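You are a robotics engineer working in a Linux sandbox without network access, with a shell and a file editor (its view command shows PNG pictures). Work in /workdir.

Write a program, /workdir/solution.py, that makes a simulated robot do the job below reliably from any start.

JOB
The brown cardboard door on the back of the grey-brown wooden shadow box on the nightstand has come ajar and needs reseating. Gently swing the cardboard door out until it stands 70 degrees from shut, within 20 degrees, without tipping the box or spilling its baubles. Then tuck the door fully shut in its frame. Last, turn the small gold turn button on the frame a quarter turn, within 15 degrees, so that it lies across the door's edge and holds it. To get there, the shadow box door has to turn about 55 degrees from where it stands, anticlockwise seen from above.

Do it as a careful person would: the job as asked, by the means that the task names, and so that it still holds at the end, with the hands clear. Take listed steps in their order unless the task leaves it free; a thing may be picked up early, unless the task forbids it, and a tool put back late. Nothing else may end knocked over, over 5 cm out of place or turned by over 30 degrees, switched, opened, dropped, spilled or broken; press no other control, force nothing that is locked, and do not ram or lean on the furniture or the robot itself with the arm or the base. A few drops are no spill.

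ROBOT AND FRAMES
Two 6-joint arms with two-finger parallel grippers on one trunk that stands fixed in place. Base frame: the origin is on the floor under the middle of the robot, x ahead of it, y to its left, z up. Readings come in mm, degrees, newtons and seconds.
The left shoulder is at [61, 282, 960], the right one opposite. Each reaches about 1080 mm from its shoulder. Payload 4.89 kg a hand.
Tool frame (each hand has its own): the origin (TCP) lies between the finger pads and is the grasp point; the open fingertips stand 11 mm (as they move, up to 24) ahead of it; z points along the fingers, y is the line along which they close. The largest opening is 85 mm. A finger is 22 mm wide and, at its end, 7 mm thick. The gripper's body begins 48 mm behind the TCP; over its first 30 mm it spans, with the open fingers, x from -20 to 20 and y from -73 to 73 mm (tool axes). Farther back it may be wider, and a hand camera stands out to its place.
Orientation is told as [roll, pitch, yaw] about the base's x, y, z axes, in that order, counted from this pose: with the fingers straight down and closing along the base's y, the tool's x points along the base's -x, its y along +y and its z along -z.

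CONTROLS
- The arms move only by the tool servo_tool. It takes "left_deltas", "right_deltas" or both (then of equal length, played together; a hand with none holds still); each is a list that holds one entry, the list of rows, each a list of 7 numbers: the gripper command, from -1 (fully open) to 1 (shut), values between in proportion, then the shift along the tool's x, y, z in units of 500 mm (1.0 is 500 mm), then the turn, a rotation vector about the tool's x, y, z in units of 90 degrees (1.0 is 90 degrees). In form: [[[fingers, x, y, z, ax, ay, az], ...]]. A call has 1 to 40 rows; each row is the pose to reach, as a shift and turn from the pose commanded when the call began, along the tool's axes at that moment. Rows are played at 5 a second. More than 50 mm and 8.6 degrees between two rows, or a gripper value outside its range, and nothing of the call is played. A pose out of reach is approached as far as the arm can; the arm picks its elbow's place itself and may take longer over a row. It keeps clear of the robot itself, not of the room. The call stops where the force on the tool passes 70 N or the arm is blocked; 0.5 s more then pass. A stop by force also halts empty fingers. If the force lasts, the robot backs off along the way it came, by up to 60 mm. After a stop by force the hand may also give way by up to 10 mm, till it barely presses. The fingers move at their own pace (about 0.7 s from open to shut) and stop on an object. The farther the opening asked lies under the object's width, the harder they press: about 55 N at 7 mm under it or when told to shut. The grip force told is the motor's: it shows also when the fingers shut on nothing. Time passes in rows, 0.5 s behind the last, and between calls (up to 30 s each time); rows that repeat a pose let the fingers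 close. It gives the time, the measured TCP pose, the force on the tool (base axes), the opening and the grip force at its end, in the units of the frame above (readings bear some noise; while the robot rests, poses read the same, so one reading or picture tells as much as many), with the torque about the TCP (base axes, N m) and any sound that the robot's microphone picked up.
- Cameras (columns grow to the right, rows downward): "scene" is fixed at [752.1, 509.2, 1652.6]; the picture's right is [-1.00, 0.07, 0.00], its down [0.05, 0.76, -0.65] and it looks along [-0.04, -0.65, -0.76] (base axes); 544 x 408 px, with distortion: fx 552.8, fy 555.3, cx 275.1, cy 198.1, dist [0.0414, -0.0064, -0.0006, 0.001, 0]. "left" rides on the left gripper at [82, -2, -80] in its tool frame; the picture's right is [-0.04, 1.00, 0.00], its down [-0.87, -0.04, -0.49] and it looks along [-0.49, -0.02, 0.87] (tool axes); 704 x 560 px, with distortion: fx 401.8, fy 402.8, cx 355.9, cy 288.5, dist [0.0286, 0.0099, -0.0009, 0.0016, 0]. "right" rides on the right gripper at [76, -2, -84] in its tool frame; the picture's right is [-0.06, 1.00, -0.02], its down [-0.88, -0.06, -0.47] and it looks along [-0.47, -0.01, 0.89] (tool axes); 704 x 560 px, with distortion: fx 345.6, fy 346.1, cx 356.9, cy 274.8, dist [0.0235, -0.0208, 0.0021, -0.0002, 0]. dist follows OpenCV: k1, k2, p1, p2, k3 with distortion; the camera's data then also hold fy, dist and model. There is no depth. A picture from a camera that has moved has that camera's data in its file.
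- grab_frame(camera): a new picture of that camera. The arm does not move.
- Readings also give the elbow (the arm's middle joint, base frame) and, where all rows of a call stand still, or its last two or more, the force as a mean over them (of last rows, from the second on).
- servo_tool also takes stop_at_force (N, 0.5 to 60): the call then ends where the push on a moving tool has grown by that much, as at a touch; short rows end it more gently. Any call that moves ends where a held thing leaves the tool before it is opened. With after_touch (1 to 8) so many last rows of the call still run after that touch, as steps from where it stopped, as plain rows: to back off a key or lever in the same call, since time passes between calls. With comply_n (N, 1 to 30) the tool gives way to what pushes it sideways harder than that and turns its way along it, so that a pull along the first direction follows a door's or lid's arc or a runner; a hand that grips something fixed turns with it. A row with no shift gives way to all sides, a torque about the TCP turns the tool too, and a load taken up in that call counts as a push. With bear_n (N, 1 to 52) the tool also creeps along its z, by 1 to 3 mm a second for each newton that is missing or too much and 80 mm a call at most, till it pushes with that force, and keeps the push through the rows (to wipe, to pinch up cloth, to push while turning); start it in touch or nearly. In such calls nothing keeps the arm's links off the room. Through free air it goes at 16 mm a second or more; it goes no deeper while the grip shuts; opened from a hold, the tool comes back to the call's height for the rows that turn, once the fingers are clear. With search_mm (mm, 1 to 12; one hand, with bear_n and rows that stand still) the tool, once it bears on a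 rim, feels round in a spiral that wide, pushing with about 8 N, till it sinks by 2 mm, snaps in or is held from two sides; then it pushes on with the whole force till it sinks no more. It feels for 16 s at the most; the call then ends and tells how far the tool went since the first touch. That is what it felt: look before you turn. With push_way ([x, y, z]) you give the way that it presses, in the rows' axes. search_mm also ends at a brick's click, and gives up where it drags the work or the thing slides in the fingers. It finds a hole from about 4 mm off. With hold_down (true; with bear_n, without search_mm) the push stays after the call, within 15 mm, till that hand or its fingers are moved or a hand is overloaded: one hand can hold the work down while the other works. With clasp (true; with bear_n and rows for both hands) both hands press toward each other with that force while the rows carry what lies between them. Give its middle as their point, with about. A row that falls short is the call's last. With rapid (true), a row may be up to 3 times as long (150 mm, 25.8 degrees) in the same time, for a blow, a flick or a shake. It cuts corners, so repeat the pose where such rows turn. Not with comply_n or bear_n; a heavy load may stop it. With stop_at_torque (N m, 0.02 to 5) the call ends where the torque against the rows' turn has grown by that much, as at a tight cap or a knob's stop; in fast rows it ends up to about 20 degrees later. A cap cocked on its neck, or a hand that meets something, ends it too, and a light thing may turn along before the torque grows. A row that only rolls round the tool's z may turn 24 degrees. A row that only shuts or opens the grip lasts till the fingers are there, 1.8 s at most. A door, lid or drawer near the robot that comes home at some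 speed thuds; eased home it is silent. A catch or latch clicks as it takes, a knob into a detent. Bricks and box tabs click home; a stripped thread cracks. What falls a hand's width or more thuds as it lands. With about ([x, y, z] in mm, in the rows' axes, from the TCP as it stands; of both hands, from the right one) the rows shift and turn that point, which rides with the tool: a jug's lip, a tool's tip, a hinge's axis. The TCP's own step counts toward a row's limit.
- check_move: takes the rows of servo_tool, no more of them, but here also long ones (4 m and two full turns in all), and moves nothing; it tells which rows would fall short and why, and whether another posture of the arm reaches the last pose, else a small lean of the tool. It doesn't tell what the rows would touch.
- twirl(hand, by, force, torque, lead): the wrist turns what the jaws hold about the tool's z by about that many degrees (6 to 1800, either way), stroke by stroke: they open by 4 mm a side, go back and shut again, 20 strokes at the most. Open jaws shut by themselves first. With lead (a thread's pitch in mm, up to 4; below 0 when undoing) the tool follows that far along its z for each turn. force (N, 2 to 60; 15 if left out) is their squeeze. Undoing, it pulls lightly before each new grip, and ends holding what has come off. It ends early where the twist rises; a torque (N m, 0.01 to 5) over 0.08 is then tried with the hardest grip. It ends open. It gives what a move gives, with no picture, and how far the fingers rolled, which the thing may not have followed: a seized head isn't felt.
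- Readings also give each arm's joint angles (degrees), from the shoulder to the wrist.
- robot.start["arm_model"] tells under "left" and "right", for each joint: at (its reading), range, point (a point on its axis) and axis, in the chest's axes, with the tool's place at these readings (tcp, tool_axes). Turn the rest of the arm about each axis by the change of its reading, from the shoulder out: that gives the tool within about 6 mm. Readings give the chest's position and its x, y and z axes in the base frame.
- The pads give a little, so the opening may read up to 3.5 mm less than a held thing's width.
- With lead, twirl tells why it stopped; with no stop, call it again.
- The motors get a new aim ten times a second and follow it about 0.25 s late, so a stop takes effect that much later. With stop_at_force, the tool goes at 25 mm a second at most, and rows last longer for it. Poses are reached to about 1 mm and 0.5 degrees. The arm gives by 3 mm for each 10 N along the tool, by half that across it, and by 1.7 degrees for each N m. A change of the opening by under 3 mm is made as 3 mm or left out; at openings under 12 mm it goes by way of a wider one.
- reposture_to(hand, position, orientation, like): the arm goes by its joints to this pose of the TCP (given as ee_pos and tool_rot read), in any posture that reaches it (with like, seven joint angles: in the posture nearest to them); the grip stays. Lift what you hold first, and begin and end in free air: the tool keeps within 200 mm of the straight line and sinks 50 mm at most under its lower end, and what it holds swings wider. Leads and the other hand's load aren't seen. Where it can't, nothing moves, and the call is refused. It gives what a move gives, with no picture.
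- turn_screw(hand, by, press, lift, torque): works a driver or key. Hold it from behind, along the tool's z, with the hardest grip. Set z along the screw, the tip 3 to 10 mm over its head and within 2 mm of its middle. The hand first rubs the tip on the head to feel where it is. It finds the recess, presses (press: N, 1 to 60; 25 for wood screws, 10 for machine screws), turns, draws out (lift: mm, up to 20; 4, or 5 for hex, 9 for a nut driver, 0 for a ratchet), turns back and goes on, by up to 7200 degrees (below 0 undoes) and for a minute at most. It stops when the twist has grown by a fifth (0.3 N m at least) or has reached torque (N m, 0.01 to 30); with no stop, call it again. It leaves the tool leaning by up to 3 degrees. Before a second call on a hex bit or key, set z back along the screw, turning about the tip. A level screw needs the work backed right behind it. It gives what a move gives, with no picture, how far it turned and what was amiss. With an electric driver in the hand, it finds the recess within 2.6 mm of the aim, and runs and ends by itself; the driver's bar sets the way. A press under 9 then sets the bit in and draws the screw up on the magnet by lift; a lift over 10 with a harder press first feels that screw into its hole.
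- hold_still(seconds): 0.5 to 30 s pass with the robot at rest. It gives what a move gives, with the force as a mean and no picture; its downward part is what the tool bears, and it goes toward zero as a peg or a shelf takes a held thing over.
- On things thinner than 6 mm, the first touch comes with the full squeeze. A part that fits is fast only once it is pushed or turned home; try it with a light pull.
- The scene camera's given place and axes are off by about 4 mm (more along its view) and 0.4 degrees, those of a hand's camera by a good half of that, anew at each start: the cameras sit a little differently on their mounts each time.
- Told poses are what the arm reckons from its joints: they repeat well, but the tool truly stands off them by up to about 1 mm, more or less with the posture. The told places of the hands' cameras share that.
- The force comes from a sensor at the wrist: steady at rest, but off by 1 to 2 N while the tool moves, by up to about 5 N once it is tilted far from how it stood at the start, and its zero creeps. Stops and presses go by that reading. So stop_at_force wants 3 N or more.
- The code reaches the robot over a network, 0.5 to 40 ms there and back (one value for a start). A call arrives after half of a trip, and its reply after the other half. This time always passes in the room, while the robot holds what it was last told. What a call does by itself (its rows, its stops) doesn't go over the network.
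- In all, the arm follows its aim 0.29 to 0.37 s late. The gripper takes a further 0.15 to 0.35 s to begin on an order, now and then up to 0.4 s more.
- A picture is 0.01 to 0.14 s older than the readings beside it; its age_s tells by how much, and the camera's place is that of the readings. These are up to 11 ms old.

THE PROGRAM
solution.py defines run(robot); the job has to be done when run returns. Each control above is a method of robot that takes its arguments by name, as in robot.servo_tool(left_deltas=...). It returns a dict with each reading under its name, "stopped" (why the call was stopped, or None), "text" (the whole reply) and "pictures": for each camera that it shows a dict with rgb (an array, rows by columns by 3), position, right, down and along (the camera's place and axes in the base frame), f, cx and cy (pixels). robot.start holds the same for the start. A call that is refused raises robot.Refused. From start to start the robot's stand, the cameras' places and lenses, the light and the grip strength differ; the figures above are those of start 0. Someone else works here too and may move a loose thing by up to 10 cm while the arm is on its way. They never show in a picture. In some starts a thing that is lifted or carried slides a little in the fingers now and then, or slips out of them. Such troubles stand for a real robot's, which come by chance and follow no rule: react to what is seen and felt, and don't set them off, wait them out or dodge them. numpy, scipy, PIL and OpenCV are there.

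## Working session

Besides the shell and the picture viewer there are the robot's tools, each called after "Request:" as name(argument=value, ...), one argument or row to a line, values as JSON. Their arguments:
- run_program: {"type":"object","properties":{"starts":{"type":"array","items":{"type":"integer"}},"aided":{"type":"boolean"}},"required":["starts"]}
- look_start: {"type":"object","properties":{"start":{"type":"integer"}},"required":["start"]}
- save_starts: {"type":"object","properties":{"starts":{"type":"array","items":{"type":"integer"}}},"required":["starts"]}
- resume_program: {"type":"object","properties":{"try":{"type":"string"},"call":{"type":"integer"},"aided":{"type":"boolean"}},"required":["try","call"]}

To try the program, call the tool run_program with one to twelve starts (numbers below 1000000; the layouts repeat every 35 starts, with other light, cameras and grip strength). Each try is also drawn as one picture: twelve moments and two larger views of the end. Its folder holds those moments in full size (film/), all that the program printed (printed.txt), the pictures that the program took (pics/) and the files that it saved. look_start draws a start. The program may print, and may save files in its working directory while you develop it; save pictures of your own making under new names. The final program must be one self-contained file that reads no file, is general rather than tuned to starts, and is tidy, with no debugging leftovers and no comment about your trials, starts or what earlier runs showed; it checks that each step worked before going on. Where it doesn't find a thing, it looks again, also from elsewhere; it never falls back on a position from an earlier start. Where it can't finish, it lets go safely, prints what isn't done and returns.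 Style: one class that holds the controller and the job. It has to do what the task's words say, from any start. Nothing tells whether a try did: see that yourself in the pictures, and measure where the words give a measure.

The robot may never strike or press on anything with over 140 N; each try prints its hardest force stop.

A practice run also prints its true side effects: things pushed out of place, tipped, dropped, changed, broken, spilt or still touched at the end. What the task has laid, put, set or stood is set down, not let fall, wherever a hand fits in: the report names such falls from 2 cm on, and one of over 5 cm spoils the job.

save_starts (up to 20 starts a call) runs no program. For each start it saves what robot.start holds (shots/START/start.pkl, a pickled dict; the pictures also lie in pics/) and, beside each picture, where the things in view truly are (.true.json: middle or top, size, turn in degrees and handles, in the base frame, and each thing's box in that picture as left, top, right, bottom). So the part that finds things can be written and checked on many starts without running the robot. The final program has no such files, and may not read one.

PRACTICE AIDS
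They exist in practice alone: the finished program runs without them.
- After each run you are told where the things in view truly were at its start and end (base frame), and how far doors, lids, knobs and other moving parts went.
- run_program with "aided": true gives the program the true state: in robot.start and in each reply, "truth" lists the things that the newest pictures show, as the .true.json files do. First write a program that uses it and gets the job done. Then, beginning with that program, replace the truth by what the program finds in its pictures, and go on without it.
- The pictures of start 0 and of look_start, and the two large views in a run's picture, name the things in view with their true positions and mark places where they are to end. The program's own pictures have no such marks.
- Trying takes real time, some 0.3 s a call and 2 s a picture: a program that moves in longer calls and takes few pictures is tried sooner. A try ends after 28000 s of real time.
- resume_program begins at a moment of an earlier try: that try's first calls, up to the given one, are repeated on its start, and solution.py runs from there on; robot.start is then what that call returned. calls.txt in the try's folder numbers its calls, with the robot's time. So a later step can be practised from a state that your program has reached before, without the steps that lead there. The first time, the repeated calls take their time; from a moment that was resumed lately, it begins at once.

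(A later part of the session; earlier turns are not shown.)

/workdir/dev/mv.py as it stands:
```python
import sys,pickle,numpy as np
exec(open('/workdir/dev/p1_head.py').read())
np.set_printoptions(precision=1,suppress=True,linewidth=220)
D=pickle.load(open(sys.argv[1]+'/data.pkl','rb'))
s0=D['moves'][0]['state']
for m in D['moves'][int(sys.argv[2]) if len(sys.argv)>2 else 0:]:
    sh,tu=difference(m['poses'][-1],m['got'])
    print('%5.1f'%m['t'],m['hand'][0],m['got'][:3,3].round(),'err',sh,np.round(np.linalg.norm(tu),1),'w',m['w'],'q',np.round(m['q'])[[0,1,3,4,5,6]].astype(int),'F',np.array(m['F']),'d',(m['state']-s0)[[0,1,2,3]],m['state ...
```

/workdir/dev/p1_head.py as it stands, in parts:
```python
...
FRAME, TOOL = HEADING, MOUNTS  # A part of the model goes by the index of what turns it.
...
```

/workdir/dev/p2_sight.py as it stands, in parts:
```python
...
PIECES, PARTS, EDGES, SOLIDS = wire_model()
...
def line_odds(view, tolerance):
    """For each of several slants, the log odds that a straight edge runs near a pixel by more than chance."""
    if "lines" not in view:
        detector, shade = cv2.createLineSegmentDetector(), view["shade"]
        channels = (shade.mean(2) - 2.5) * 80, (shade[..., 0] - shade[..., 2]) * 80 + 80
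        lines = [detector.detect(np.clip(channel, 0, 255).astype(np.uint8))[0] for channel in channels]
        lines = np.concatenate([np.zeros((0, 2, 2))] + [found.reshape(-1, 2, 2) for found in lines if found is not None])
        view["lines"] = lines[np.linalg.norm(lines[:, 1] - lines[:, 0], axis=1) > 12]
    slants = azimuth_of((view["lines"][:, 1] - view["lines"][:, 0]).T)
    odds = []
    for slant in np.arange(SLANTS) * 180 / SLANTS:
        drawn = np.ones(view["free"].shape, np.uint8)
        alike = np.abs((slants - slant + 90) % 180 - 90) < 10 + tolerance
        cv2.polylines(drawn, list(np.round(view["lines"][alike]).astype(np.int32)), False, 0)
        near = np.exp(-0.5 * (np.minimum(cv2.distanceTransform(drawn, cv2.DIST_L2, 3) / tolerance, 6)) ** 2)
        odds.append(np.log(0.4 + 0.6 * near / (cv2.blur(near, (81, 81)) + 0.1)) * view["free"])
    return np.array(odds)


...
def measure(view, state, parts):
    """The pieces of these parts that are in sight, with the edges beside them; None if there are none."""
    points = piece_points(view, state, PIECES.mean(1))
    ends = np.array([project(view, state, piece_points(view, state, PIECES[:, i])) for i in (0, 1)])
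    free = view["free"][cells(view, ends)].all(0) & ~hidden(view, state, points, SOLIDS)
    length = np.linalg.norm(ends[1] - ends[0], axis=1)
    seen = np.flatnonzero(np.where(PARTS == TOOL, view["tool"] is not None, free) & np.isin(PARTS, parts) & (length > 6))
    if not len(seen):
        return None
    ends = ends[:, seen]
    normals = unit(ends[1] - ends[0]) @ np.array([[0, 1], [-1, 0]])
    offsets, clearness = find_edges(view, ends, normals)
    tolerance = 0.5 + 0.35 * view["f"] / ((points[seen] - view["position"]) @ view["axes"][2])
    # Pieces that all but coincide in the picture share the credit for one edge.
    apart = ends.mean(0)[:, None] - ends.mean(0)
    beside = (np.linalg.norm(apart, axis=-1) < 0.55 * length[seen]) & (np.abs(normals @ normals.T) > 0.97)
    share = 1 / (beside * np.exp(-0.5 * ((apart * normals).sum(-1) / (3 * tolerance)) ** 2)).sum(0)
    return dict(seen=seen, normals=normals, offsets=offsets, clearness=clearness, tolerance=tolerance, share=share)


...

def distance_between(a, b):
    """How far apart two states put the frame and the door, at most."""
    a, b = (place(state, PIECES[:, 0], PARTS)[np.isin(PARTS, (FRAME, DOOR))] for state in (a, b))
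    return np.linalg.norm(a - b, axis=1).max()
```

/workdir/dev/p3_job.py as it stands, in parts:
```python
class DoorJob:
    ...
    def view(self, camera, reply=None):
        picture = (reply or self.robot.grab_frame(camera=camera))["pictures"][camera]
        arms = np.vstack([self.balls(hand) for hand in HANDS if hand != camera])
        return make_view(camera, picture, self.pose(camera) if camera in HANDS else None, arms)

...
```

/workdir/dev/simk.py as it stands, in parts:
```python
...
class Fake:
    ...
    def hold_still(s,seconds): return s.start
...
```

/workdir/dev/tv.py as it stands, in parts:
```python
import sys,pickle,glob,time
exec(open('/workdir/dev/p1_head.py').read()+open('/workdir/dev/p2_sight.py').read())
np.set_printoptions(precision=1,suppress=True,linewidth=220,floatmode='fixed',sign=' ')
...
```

Request:
run_program(
  starts=[37,46,48],
  aided=true,
)

```text
start 37: the program ran to its end; ended at 166 s after 61 calls; force stops 0; side effects: cushion is still touched; picture: runs/011_start37/film.png
truly, at the start (base frame, mm): shadow box door middle [966.0, 12.0, 877.0], turned to 15.0 degrees (shut 0.0, open 120.0); shadow box turn button middle [934.0, 111.0, 933.0], turned to 90.0 degrees (shut 0.0, open 90.0)
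truly, at the end (base frame, mm): shadow box door middle [987.0, 26.0, 877.0], turned to 0.0 degrees (shut 0.0, open 120.0); shadow box turn button middle [941.0, 103.0, 923.0], turned to 2.7 degrees (shut 0.0, open 90.0)
truly, parts that move: shadow box door turns from 0 (shut) to 120 (open) degrees: 15 at the start, 0 to 69.6 on the way, 0 at the end; shadow box turn button turns from 0 (shut) to 90 (open) degrees: 90 at the start, 2.7 to 90 on the way, 2.7 at the end; top nightstand drawer slides from 0 (shut) to 299 (open) mm: 0 at the start, 0 to 0 on the way, 0 at the end
2.4:134 1.6:79 1.7:105 1.7:107 1.7:89 1.7:97 1.3:62 1.1:69 0.8:47 0.7:44 1.3:48 cpu 39
The door was swung out and is shut, and the button lies across its edge.

start 46: the program ran to its end; ended at 169 s after 64 calls; force stops 0; side effects: none; picture: runs/011_start46/film.png
truly, at the start (base frame, mm): shadow box door middle [907.0, -129.0, 904.0], turned to 15.0 degrees (shut 0.0, open 120.0); shadow box turn button middle [992.0, -61.0, 962.0], turned to 90.0 degrees (shut 0.0, open 90.0); gift bow middle [951.0, -166.0, 1080.0], turned 49.0 degrees
truly, at the end (base frame, mm): shadow box door middle [927.0, -144.0, 904.0], turned to 0.0 degrees (shut 0.0, open 120.0); shadow box turn button middle [984.0, -69.0, 952.0], turned to 2.7 degrees (shut 0.0, open 90.0)
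truly, parts that move: shadow box door turns from 0 (shut) to 120 (open) degrees: 15 at the start, 0 to 69.8 on the way, 0 at the end; shadow box turn button turns from 0 (shut) to 90 (open) degrees: 90 at the start, 2.7 to 90 on the way, 2.7 at the end; top nightstand drawer slides from 0 (shut) to 308 (open) mm: 0 at the start, 0 to 0 on the way, 0 at the end
2.8:166 1.6:73 1.5:84 1.5:86 1.8:82 1.7:73 1.6:46 2.2:59 2.0:40 2.0:38 2.1:39 3.3:38 cpu 40
The door was swung out and is shut, and the button lies across its edge.

start 48: the program ran to its end; ended at 166 s after 61 calls; force stops 0; side effects: none; picture: runs/011_start48/film.png
truly, at the start (base frame, mm): shadow box door middle [933.0, -21.0, 878.0], turned to 15.0 degrees (shut 0.0, open 120.0); shadow box turn button middle [908.0, 82.0, 935.0], turned to 90.0 degrees (shut 0.0, open 90.0); gift bow middle [983.0, 2.0, 1049.0], turned 113.0 degrees; shadow box middle [982.0, 3.0, 878.0], turned 113.0 degrees
truly, at the end (base frame, mm): shadow box door middle [954.0, -8.0, 878.0], turned to 0.0 degrees (shut 0.0, open 120.0); shadow box turn button middle [913.0, 74.0, 925.0], turned to 2.2 degrees (shut 0.0, open 90.0)
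truly, parts that move: shadow box door turns from 0 (shut) to 120 (open) degrees: 15 at the start, 0 to 69.7 on the way, 0 at the end; shadow box turn button turns from 0 (shut) to 90 (open) degrees: 90 at the start, 2.2 to 90 on the way, 2.2 at the end; top nightstand drawer slides from 0 (shut) to 299 (open) mm: 0 at the start, 0 to 0 on the way, 0 at the end
1.9:171 0.9:92 0.7:116 0.6:117 1.0:103 0.4:92 0.5:65 0.9:82 1.3:51 1.3:60 0.9:52 cpu 38
The door was swung out and is shut, and the button lies across its edge.
```

View /workdir/runs/011_start37/film.png

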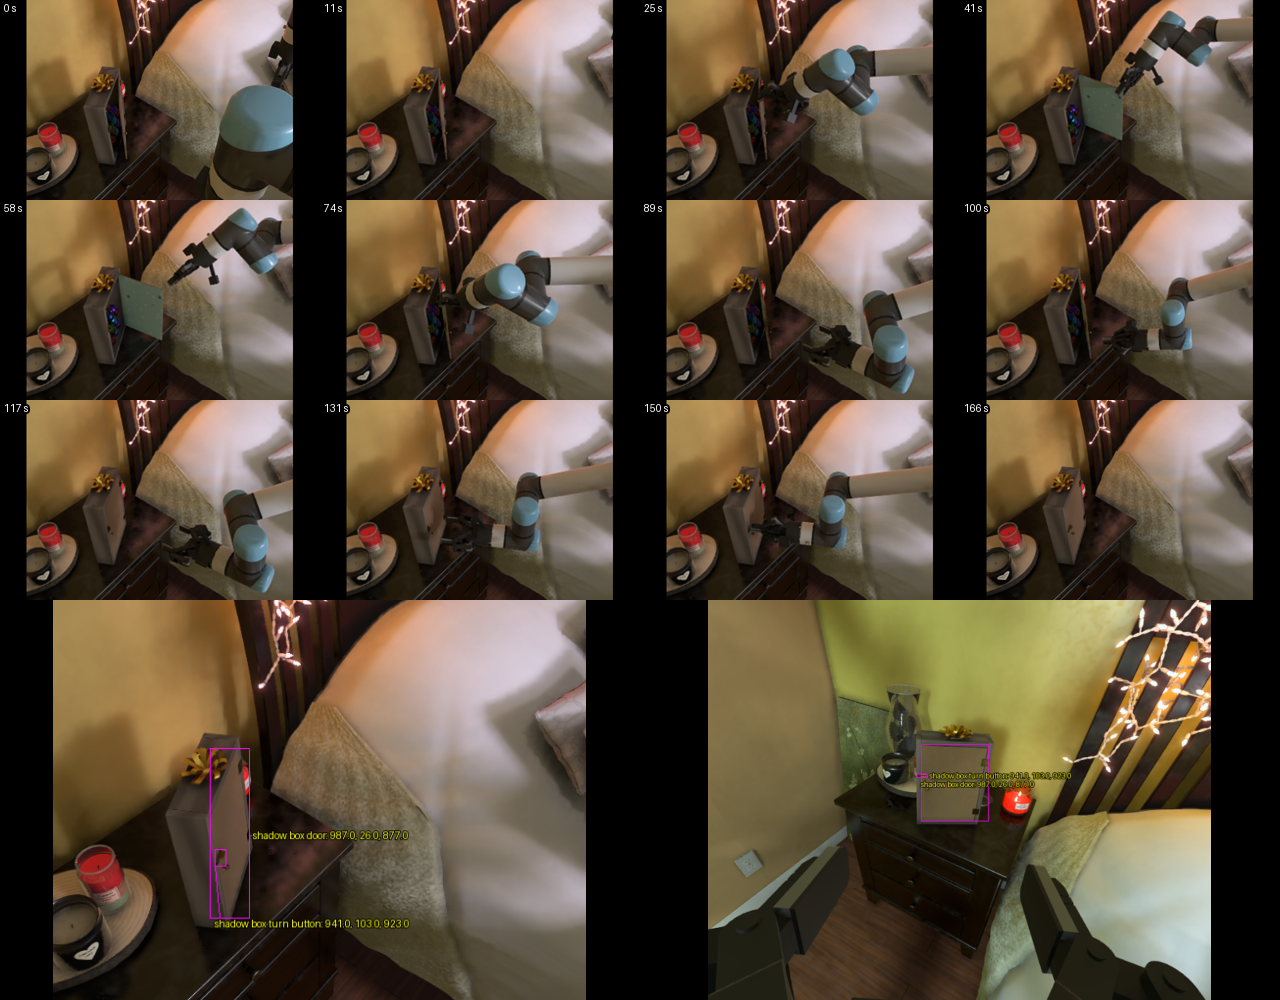

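```bash
cd /workdir && python3 dev/mv.py runs/011_start37 | tail -50; ls runs/011_start37 runs/011_start37/film; cat shots/2/pics/*scene.true.json | head -80
```

```text
  5.7 l [ 480.  289. 1292.] err [0.7 0.3 0.5] 0.1 w 85.2 q [ 0 -6 73 67 90  0] F [-0.3  0.2  0.2] d [0. 0. 0. 0.] [15. 90.] 
  8.7 l [ 556.  440. 1294.] err [-0.6  0.4 -0.7] 0.2 w 85.2 q [-38 -14  91  86  51 -76] F [-0.8 -1.3 -0.8] d [0. 0. 0. 0.] [15. 90.] 
 11.0 r [ 518. -213. 1296.] err [0.4 0.6 0.1] 0.0 w 85.2 q [ 9  3 64 67 90  9] F [ 0.1  0.1 -0.3] d [0. 0. 0. 0.] [15. 90.] 
 14.0 r [ 557. -399. 1296.] err [-0.5 -0.2 -0.1] 0.2 w 85.2 q [-34 -15  92  86  49 -75] F [ 1.9  3.4 -1.6] d [0. 0. 0. 0.] [15. 90.] 
 24.9 r [ 862.   60. 1050.] err [ 0.4 -2.1  1.5] 0.3 w 85.2 q [ 25  48  55 144  99  76] F [ 1.6  2.4 -1. ] d [0. 0. 0. 0.] [15. 90.] 
 30.4 r [ 863.   60. 1050.] err [-0.   0.1  0.1] 0.0 w 41.2 q [ 25  48  55 144  99  76] F [ 1.7  2.5 -1.2] d [0. 0. 0. 0.] [15. 90.] 
 33.8 r [ 903.   68. 1008.] err [-0.7 -0.2  0.2] 0.2 w 41.2 q [ 24  56  46 143  99  76] F [ 1.7  2.6 -1.1] d [0. 0. 0. 0.] [15. 90.] 
 41.3 r [ 851.  -87. 1010.] err [ 0.2  0.5 -0.9] 0.2 w 41.2 q [  4  40  69 132  54  11] F [ 1.6  3.1 -1.4] d [0. 0. 0. 0.] [69.6 90. ] 
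 43.5 r [ 835. -124. 1054.] err [-0.1 -0.4  0.4] 0.0 w 41.2 q [  1  35  71 127  52   8] F [ 1.3  3.3 -1.6] d [0. 0. 0. 0.] [69.6 90. ] 
 46.1 r [ 836. -124. 1054.] err [-0.2 -0.3  0.4] 0.0 w 85.2 q [  1  35  71 127  52   8] F [ 1.4  3.  -1.2] d [0. 0. 0. 0.] [69.6 90. ] 
 52.8 r [ 815. -109. 1059.] err [-0.2 -0.5  0.5] 0.2 w 85.2 q [  7  29  84 150  70  15] F [ 1.4  3.2 -1.1] d [0. 0. 0. 0.] [69.6 90. ] 
 58.2 r [ 815. -108. 1059.] err [-0.2 -0.4  0.5] 0.2 w 30.4 q [  7  29  84 150  70  15] F [ 1.6  3.4 -1.4] d [0. 0. 0. 0.] [69.6 90. ] 
 61.6 r [ 846.  -84. 1014.] err [ 0.2 -0.4  0.2] 0.3 w 30.4 q [  9  37  79 153  71  16] F [ 1.8  3.3 -0.9] d [0. 0. 0. 0.] [69.6 90. ] 
 69.1 r [ 888.   61. 1014.] err [-0.1 -0.   0.6] 0.3 w 30.4 q [ 28  58  39 132 115  70] F [ 1.   2.3 -0.9] d [0. 0. 0. 0.] [20.3 90. ] 
 71.5 r [ 849.   68. 1059.] err [-0.5 -0.1 -0.2] 0.0 w 30.4 q [ 30  51  45 130 116  72] F [ 1.1  1.7 -1. ] d [0. 0. 0. 0.] [20.3 90. ] 
 74.2 r [ 848.   69. 1059.] err [ 0.3 -0.2 -0.7] 0.0 w 84.8 q [ 30  51  45 130 116  72] F [ 1.4  2.3 -0.8] d [0. 0. 0. 0.] [20.3 90. ] 
 81.9 r [ 555. -406. 1294.] err [1.6 2.1 0.1] 0.4 w 84.8 q [-34 -15  92  87  49 -75] F [ 1.2  3.5 -1.3] d [0. 0. 0. 0.] [20.3 90. ] 
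 89.0 r [722.  37. 962.] err [-0.5  0.2 -0.5] 0.1 w 84.8 q [  36   42   74   15 -128    7] F [ 3.6  4.2 -1.6] d [0. 0. 0. 0.] [20.3 90. ] 
 94.4 r [847.  11. 827.] err [ 0.3  0.7 -0.1] 0.1 w 84.8 q [ 18  55  70  23 -81  -2] F [ 3.3  5.7 -2.8] d [0. 0. 0. 0.] [20.3 90. ] 
100.2 r [847.  11. 827.] err [0.1 0.  0.1] 0.1 w 0.0 q [ 18  55  70  23 -81  -2] F [ 3.   5.1 -2.8] d [0. 0. 0. 0.] [20.3 90. ] 
105.0 r [926.  63. 816.] err [ 0.1 -0.2 -0.4] 0.1 w 0.0 q [ 20  70  42   9 -83  -2] F [ 3.2  5.1 -2.1] d [0. 0. 0. 0.] [ 2.9 90. ] 
109.7 r [931.  66. 816.] err [-0.7  0.1  0.9] 0.1 w 0.0 q [ 20  71  39   8 -83  -2] F [ 3.9  5.2 -2.2] d [ 0.   0.   0.  -0.8] [ 0. 90.] 
112.1 r [879.  39. 828.] err [-0.5 -0.3  0.8] 0.1 w 0.0 q [ 19  60  59  18 -82  -2] F [ 3.9  5.1 -2.6] d [ 0.   0.   0.  -0.8] [ 0. 90.] 
114.5 r [723.  37. 962.] err [-0.   0.3  0.1] 0.3 w 0.0 q [  36   42   74   15 -127    7] F [ 3.2  4.3 -2. ] d [ 0.   0.   0.  -0.8] [ 0. 90.] 
117.2 r [723.  37. 962.] err [-0. -0. -0.] 0.0 w 85.2 q [  36   42   74   15 -127    7] F [ 3.2  4.5 -2.2] d [ 0.   0.   0.  -0.8] [ 0. 90.] 
124.0 r [867.  60. 922.] err [0.7 0.3 0.1] 0.1 w 85.2 q [ 21  54  66  29 -84  90] F [ 3.4  5.2 -2.6] d [ 0.   0.   0.  -0.8] [ 0. 90.] 
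130.9 r [878.  83. 936.] err [-0.1  0.4  0.7] 0.2 w 85.2 q [ 22  56  59  25 -86  -1] F [ 3.8  5.2 -3.1] d [ 0.   0.   0.  -0.8] [ 0. 90.] 
136.1 r [878.  83. 937.] err [-0.   0.4  0.7] 0.2 w 15.2 q [ 22  56  59  25 -86  -1] F [ 3.9  5.4 -2.9] d [ 0.   0.   0.  -0.8] [ 0. 90.] 
139.3 r [913. 100. 937.] err [0.1 0.  0.2] 0.2 w 15.2 q [ 23  62  47  18 -86   0] F [ 4.2  5.7 -2.8] d [ 0.   0.   0.  -0.8] [ 0. 90.] 
141.8 r [913. 100. 937.] err [0.1 0.1 0.2] 0.3 w 2.4 q [ 23  62  47  18 -86   0] F [ 4.4  5.4 -2.7] d [ 0.   1.   0.  -0.7] [ 0. 90.] 
150.0 r [920.  87. 922.] err [0.4 0.2 0. ] 0.6 w 2.4 q [ 22  62  48  20 -85  87] F [ 4.   5.3 -1. ] d [ 0.   1.   0.  -0.7] [0.  2.8] 
152.2 r [920.  87. 922.] err [0.4 0.2 0. ] 0.1 w 14.8 q [ 22  62  48  20 -85  88] F [ 3.8  5.8 -2.4] d [ 0.   1.   0.  -0.7] [0.  2.7] 
154.7 r [867.  60. 923.] err [ 0.1 -0.8  0.4] 0.1 w 14.8 q [ 21  54  65  29 -84  88] F [ 4.4  5.9 -3.2] d [ 0.   1.   0.  -0.7] [0.  2.7] 
156.1 r [867.  60. 922.] err [ 0.3 -0.   0.4] 0.4 w 14.8 q [ 21  54  65  29 -85  90] F [ 4.1  5.6 -2.7] d [ 0.   1.   0.  -0.7] [0.  2.7] 
159.0 r [867.  60. 922.] err [ 0.3 -0.1  0.4] 0.4 w 84.8 q [ 21  54  65  29 -85  90] F [ 4.2  6.  -2.7] d [ 0.   1.   0.  -0.7] [0.  2.7] 
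166.0 r [ 459. -152. 1208.] err [ 0.9 -2.3  0.1] 0.4 w 84.8 q [ 16 -20 109 -16 -88  -1] F [ 3.2  5.3 -2.4] d [ 0.   1.   0.  -0.7] [0.  2.7] 
runs/011_start37:
calls.txt
data.pkl
film
film.png
pics
printed.txt
solution.py

runs/011_start37/film:
00_0s.png
01_11s.png
02_25s.png
03_41s.png
04_58s.png
05_74s.png
06_89s.png
07_100s.png
08_117s.png
09_131s.png
10_150s.png
11_166s.png
{"time_s": 0.0, "things": [{"name": "shadow box door", "centre": [966.0, 12.0, 877.0], "handles": [[908.0, 60.0, 877.0]], "moves": "turns", "axis": [0.0, 0.0, 1.0], "pivot": [1026.0, -57.0, 877.0], "now": 15.0, "shut_open": [0.0, 120.0], "box": [88, 170, 156, 358]}, {"name": "shadow box turn button", "centre": [934.0, 111.0, 933.0], "moves": "turns", "axis": [-0.89, -0.46, 0.0], "pivot": [937.0, 112.0, 922.0], "now": 90.0, "shut_open": [0.0, 90.0], "box": [109, 266, 119, 287]}]}
```

```bash
cd /workdir && cat > solution.py <<'E'
def run(robot):
    r = robot.hold_still(seconds=1.0)
    print(r["left_elbow"], r["right_elbow"])
E
```

```text
(no output)
```

Request:
run_program(
  starts=[37],
  aided=true,
)

```text
start 37: the program ran to its end; ended at 2 s after 1 calls; force stops 0; side effects: cushion is still touched; picture: runs/012_start37/film.png
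truly, at the start (base frame, mm): shadow box door middle [966.0, 12.0, 877.0], turned to 15.0 degrees (shut 0.0, open 120.0); shadow box turn button middle [934.0, 111.0, 933.0], turned to 90.0 degrees (shut 0.0, open 90.0)
truly, at the end (base frame, mm): shadow box door middle [966.0, 12.0, 877.0], turned to 15.0 degrees (shut 0.0, open 120.0); shadow box turn button middle [934.0, 111.0, 933.0], turned to 90.0 degrees (shut 0.0, open 90.0)
truly, parts that move: shadow box door turns from 0 (shut) to 120 (open) degrees: 15 at the start, 15 to 15 on the way, 15 at the end; shadow box turn button turns from 0 (shut) to 90 (open) degrees: 90 at the start, 90 to 90 on the way, 90 at the end
[-11.9, 413.0, 1379.0] [52.9, -414.1, 1385.1]
```

```bash
cd /workdir && python3 - <<'E'
import re
p='dev/p2_sight.py'; s=open(p).read()
s=s.replace("""        lines = [detector.detect(np.clip(channel, 0, 255).astype(np.uint8))[0] for channel in channels]
        lines = np.concatenate([np.zeros((0, 2, 2))] + [found.reshape(-1, 2, 2) for found in lines if found is not None])
""","""        found = [detector.detect(np.clip(channel, 0, 255).astype(np.uint8))[0] for channel in channels]
        lines = np.vstack([np.zeros((0, 2, 2))] + [ends.reshape(-1, 2, 2) for ends in found if ends is not None])
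""")
s=s.replace("""    seen = np.flatnonzero(np.where(PARTS == TOOL, view["tool"] is not None, free) & np.isin(PARTS, parts) & (length > 6))
""","""    free[PARTS == TOOL] = view["tool"] is not None
    seen = np.flatnonzero(free & np.isin(PARTS, parts) & (length > 6))
""")
if 'def distance_between' in s:
    i=s.index('\n\ndef distance_between'); db=s[i:]; s=s[:i]
    l=open('dev/logged.py').read()
    if 'def distance_between' not in l:
        open('dev/logged.py','w').write(db+l)
open(p,'w').write(s)
E
cat dev/p1_head.py dev/p2_sight.py dev/p3_job.py dev/logged.py > solution.py && python3 -c "import solution" && awk 'length>120{print FILENAME": "FNR}' dev/p[123]*.py; tail -5 dev/p2_sight.py; head -12 dev/logged.py; grep -n "free\[PARTS" dev/p2_sight.py; grep -n "lines = np.vstack" dev/p2_sight.py
```

```text
dev/p3_old.py: 132
dev/p3_old.py: 227
dev/p3_old.py: 276
dev/p3_old.py: 325

def evidence(views, state, widen=1.0):
    """The log odds that the edges of frame and door in these views match by more than chance."""
    return sum(found["share"] @ np.log(0.4 + 2 * match(found, 0.0, widen)[1])
               for view in views if (found := measure(view, state, (FRAME, DOOR))))


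def distance_between(a, b):
    """How far apart two states put the frame and the door, at most."""
    a, b = (place(state, PIECES[:, 0], PARTS)[np.isin(PARTS, (FRAME, DOOR))] for state in (a, b))
    return np.linalg.norm(a - b, axis=1).max()


import pickle, time
np.set_printoptions(precision=1, suppress=True, linewidth=200)
_Base = DoorJob
class DoorJob(_Base):
161:    free[PARTS == TOOL] = view["tool"] is not None
88:        lines = np.vstack([np.zeros((0, 2, 2))] + [ends.reshape(-1, 2, 2) for ends in found if ends is not None])
```

```bash
cd /workdir && python3 dev/mv.py runs/011_start46 | tail -24; cat dev/mv.py; cat dev/mlog.py; cat dev/tv.py
```

```text
 68.4 l [ 925.  -33. 1040.] err [ 0.2 -0.5  0.4] 0.4 w 41.2 q [  10   58   38  127   49 -101] F [0.3 2.6 0.8] d [0. 0. 0. 0.] [20.2 90. ] 
 70.6 l [ 909.    9. 1079.] err [-0.3  0.1  0.6] 0.0 w 41.2 q [   8   51   45  125   48 -104] F [0.5 1.8 1. ] d [0. 0. 0. 0.] [20.2 90. ] 
 73.0 l [ 909.    9. 1079.] err [0.2 0.1 0.2] 0.0 w 85.1 q [   8   51   45  125   48 -104] F [0.3 1.6 0.6] d [0. 0. 0. 0.] [20.2 90. ] 
 80.2 l [ 552.  340. 1320.] err [-1.8 -0.1 -0.1] 0.4 w 85.1 q [-26 -14  87  84  49 -74] F [ 0.9  1.3 -0.3] d [0. 0. 0. 0.] [20.2 90. ] 
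 87.5 l [781.  76. 990.] err [-0.2  0.3 -0.4] 0.2 w 85.1 q [  1  39  77   9 -36 -13] F [-0.4  2.4  0.3] d [0. 0. 0. 0.] [20.2 90. ] 
 92.8 l [865. -15. 852.] err [ 0.6 -0.2  0.4] 0.2 w 85.1 q [ 13  57  63  16 -62  -7] F [-0.6  2.3  0. ] d [0. 0. 0. 0.] [20.2 90. ] 
 98.2 l [865. -15. 852.] err [ 0.1 -0.1 -0.1] 0.0 w 0.0 q [ 13  57  63  16 -62  -7] F [-0.3  2.2 -0.2] d [0. 0. 0. 0.] [20.2 90. ] 
103.0 l [943. -71. 840.] err [-0.5  0.2 -0.5] 0.2 w 0.0 q [ 16  74  28   0 -65  -6] F [-0.1  1.4 -0.3] d [0. 0. 0. 0.] [ 3. 90.] 
107.8 l [949. -75. 841.] err [ 0.7 -0.5  0.8] 0.2 w 0.0 q [ 16  76  24  -3 -65  -6] F [0.  1.8 0.3] d [0. 0. 0. 0.] [ 0. 90.] 
110.1 l [903. -36. 853.] err [-0.2  0.2  0. ] 0.2 w 0.0 q [ 14  63  50   9 -63  -6] F [0.4 1.9 0.1] d [0. 0. 0. 0.] [ 0. 90.] 
112.7 l [782.  75. 990.] err [ 0.7 -0.4  0.4] 0.1 w 0.0 q [  1  38  77  10 -36 -12] F [ 0.5  2.1 -0.6] d [0. 0. 0. 0.] [ 0. 90.] 
115.5 l [782.  75. 990.] err [-0. -0. -0.] 0.0 w 85.1 q [  1  38  77  10 -36 -12] F [ 0.5  2.3 -0.4] d [0. 0. 0. 0.] [ 0. 90.] 
122.0 l [918. -16. 951.] err [-0.1  0.8  0.4] 0.4 w 85.1 q [ 12  56  55  21 -61 -90] F [-0.2  3.1 -0.4] d [0. 0. 0. 0.] [ 0. 90.] 
128.5 l [941. -19. 967.] err [-0.1  0.4 -0.2] 0.2 w 85.1 q [ 12  59  48  17 -60  -4] F [0.  2.8 0.1] d [0. 0. 0. 0.] [ 0. 90.] 
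132.4 l [942. -17. 968.] err [ 0.6  0.  -0.5] 0.5 w 85.1 q [ 11  59  48  17 -60   2] F [-0.6  2.4 -1. ] d [0. 0. 0. 0.] [ 0. 90.] 
137.4 l [942. -17. 968.] err [ 0.7  0.  -0.5] 0.5 w 15.2 q [ 11  59  48  17 -60   2] F [-0.3  2.8 -0.9] d [0. 0. 0. 0.] [ 0. 90.] 
140.6 l [972. -44. 968.] err [ 0.8  0.3 -0.3] 0.4 w 15.2 q [ 13  67  32   9 -62   3] F [ 0.2  1.7 -0.7] d [0. 0. 0. 0.] [ 0. 90.] 
143.1 l [972. -44. 968.] err [ 0.8  0.2 -0.3] 1.3 w 2.9 q [ 13  67  32   9 -62   2] F [ 0.1  1.9 -0.9] d [ 1.  -1.   0.   0.4] [ 0. 90.] 
152.2 l [961. -56. 952.] err [ 0.7 -0.1 -0.4] 0.6 w 2.5 q [ 14  66  35  12 -62 -87] F [-0.4  2.6  0.3] d [ 1.  -1.   0.   0.4] [0.  2.8] 
155.1 l [961. -56. 953.] err [ 0.7 -1.  -0.6] 0.2 w 14.8 q [ 14  66  35  11 -62 -88] F [-0.2  2.2 -0.5] d [ 1.  -1.   0.   0.4] [0.  2.7] 
157.5 l [916. -16. 952.] err [ 0.7 -0.  -0.5] 0.2 w 14.8 q [ 12  56  56  22 -60 -88] F [ 0.4  2.1 -0.2] d [ 1.  -1.   0.   0.4] [0.  2.7] 
158.9 l [916. -16. 952.] err [ 0.7 -0.5 -0.4] 0.4 w 14.8 q [ 12  56  56  22 -60 -90] F [0.1 2.2 0. ] d [ 1.  -1.   0.   0.4] [0.  2.7] 
161.8 l [916. -16. 952.] err [ 0.7 -0.6 -0.4] 0.4 w 85.1 q [ 12  56  56  22 -60 -90] F [ 0.3  1.7 -0.1] d [ 1.  -1.   0.   0.4] [0.  2.7] 
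169.0 l [ 420.  105. 1229.] err [-2.3 -0.9 -1.5] 0.3 w 85.1 q [ 22 -20 107 -18 -85  -1] F [ 0.1  2.2 -0.3] d [ 1.  -1.   0.   0.4] [0.  2.7] 
import sys,pickle,numpy as np
exec(open('/workdir/dev/p1_head.py').read())
np.set_printoptions(precision=1,suppress=True,linewidth=220)
D=pickle.load(open(sys.argv[1]+'/data.pkl','rb'))
s0=D['moves'][0]['state']
for m in D['moves'][int(sys.argv[2]) if len(sys.argv)>2 else 0:]:
    sh,tu=difference(m['poses'][-1],m['got'])
    print('%5.1f'%m['t'],m['hand'][0],m['got'][:3,3].round(),'err',sh,np.round(np.linalg.norm(tu),1),'w',m['w'],'q',np.round(m['q'])[[0,1,3,4,5,6]].astype(int),'F',np.array(m['F']),'d',(m['state']-s0)[[0,1,2,3]],m['state'][5:],m['stop'] or '')
import sys,cv2,pickle,glob,numpy as np
# usage: cols scale run:idx ...
cols,sc=int(sys.argv[1]),float(sys.argv[2]); ims=[]; C={}
for a in sys.argv[3:]:
    r,i=a.split(':')
    if r not in C: C={r:pickle.load(open(sorted(glob.glob(f'/workdir/runs/*_start{r}/data.pkl'))[-1],'rb'))}
    for k in i.split(','):
        l=C[r]['log'][int(k)]
        im=cv2.resize(np.asarray(l['pic']['rgb'])[...,::-1],(int(704*sc),int(560*sc)),interpolation=cv2.INTER_AREA)
        cv2.putText(im,f"{r}:{k} {l['cam']}",(3,14),0,0.45,(0,255,255),1); ims.append(im)
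while len(ims)%cols: ims.append(ims[0]*0)
cv2.imwrite('/workdir/pics/m.png',np.vstack([np.hstack(ims[i:i+cols]) for i in range(0,len(ims),cols)]))
import sys,pickle,glob,time
exec(open('/workdir/dev/p1_head.py').read()+open('/workdir/dev/p2_sight.py').read())
np.set_printoptions(precision=1,suppress=True,linewidth=220,floatmode='fixed',sign=' ')
def true_state(T):
    d, b = T['shadow box door'], T['shadow box turn button']
    v = np.array(b['pivot']) - d['pivot']
    sc=T['shadow box']['size'][2]/316 if 'shadow box' in T else np.hypot(*v[:2]) / 194.7
    return np.r_[d['pivot'], azimuth_of(v) - 0.3, sc, d['now'], b['now'], np.zeros(18)]
def load(r):
    f=r+'/data.pkl' if '/' in str(r) else sorted(glob.glob(f'/workdir/runs/*_start{r}/data.pkl'))[-1]
    D=pickle.load(open(f,'rb')); arms={h:measure_arm(D['log'][0]['readings'],h) for h in HANDS}
    for l in D['log']:
        R=l['readings']
        P={h:make_pose(Rotation.from_euler('xyz',R[h+'_tool_rot'],degrees=True).as_matrix()@np.diag([-1.,1,-1]),R[h+'_ee_pos']) for h in HANDS}
        balls=np.vstack([posture(arms[h],P[h][None],np.sign(R[h+'_joint angles'][5]))[0][0] for h in HANDS if h!=l['cam']])
        l['view']=make_view(l['cam'],l['pic'],P.get(l['cam']),balls)
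        if l['truth']: l['true']=true_state({**D['truth'],**l['truth']})
    return D
def draw(view,state,sc=1):
    im=np.asarray(view['rgb'])[...,::-1]; im=(255*(im/255.)**0.75).astype(np.uint8); im=cv2.resize(im,None,fx=sc,fy=sc)
    m=measure(view,state,(FRAME,DOOR,BUTTON,TOOL))
    if m:
        off,sure=match(m,0.)
        for p,n,s in zip(project(view,state,piece_points(view,state,PIECES.mean(1)))[m['seen']],m['normals'],sure):
            t=np.array([n[1],-n[0]])*3/sc; a,b=(((q+0.5)*sc-0.5)*16 for q in (p-t,p+t))
            cv2.line(im,tuple(map(int,a)),tuple(map(int,b)),(0,255,0) if s>0.3 else (0,0,255),1,cv2.LINE_AA,4)
    return im
def sheet(ims,cols,w=704,h=560):
    ims=[cv2.resize(i,(w,h),interpolation=cv2.INTER_AREA) for i in ims]
    while len(ims)%cols: ims.append(ims[0]*0)
    cv2.imwrite('/workdir/pics/m.png',np.vstack([np.hstack(ims[i:i+cols]) for i in range(0,len(ims),cols)]))
def looks(D):
    return [list(g) for _,g in itertools.groupby(D['log'],lambda l:1 if l['tag']=='start' else l['tag'])]
def start_views(i):
    import json
    s=pickle.load(open(f'/workdir/shots/{i}/start.pkl','rb')); T={}
    for c in CAMERAS: T.update({t['name']:t for t in json.load(open(f'/workdir/shots/{i}/pics/000_{c}.true.json'))['things']})
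    P={h:make_pose(Rotation.from_euler('xyz',s[h+'_tool_rot'],degrees=True).as_matrix()@np.diag([-1.,1,-1]),s[h+'_ee_pos']) for h in HANDS}
    return [make_view(c,s['pictures'][c],P.get(c),np.vstack([posture(measure_arm(s,h),P[h][None],1)[0][0] for h in HANDS if h!=c])) for c in CAMERAS],true_state(T)
def anywhere(st,rng,n=400000):
    S=np.tile(st.astype(np.float32),(n,1)); S[:,:7]=rng.uniform([350,-650,650,-75,0.86,5,90],[1250,650,1100,75,1.12,28,90],(n,7))
    S[:,HEADING]+=azimuth_of(S.T)+90
    return S
```

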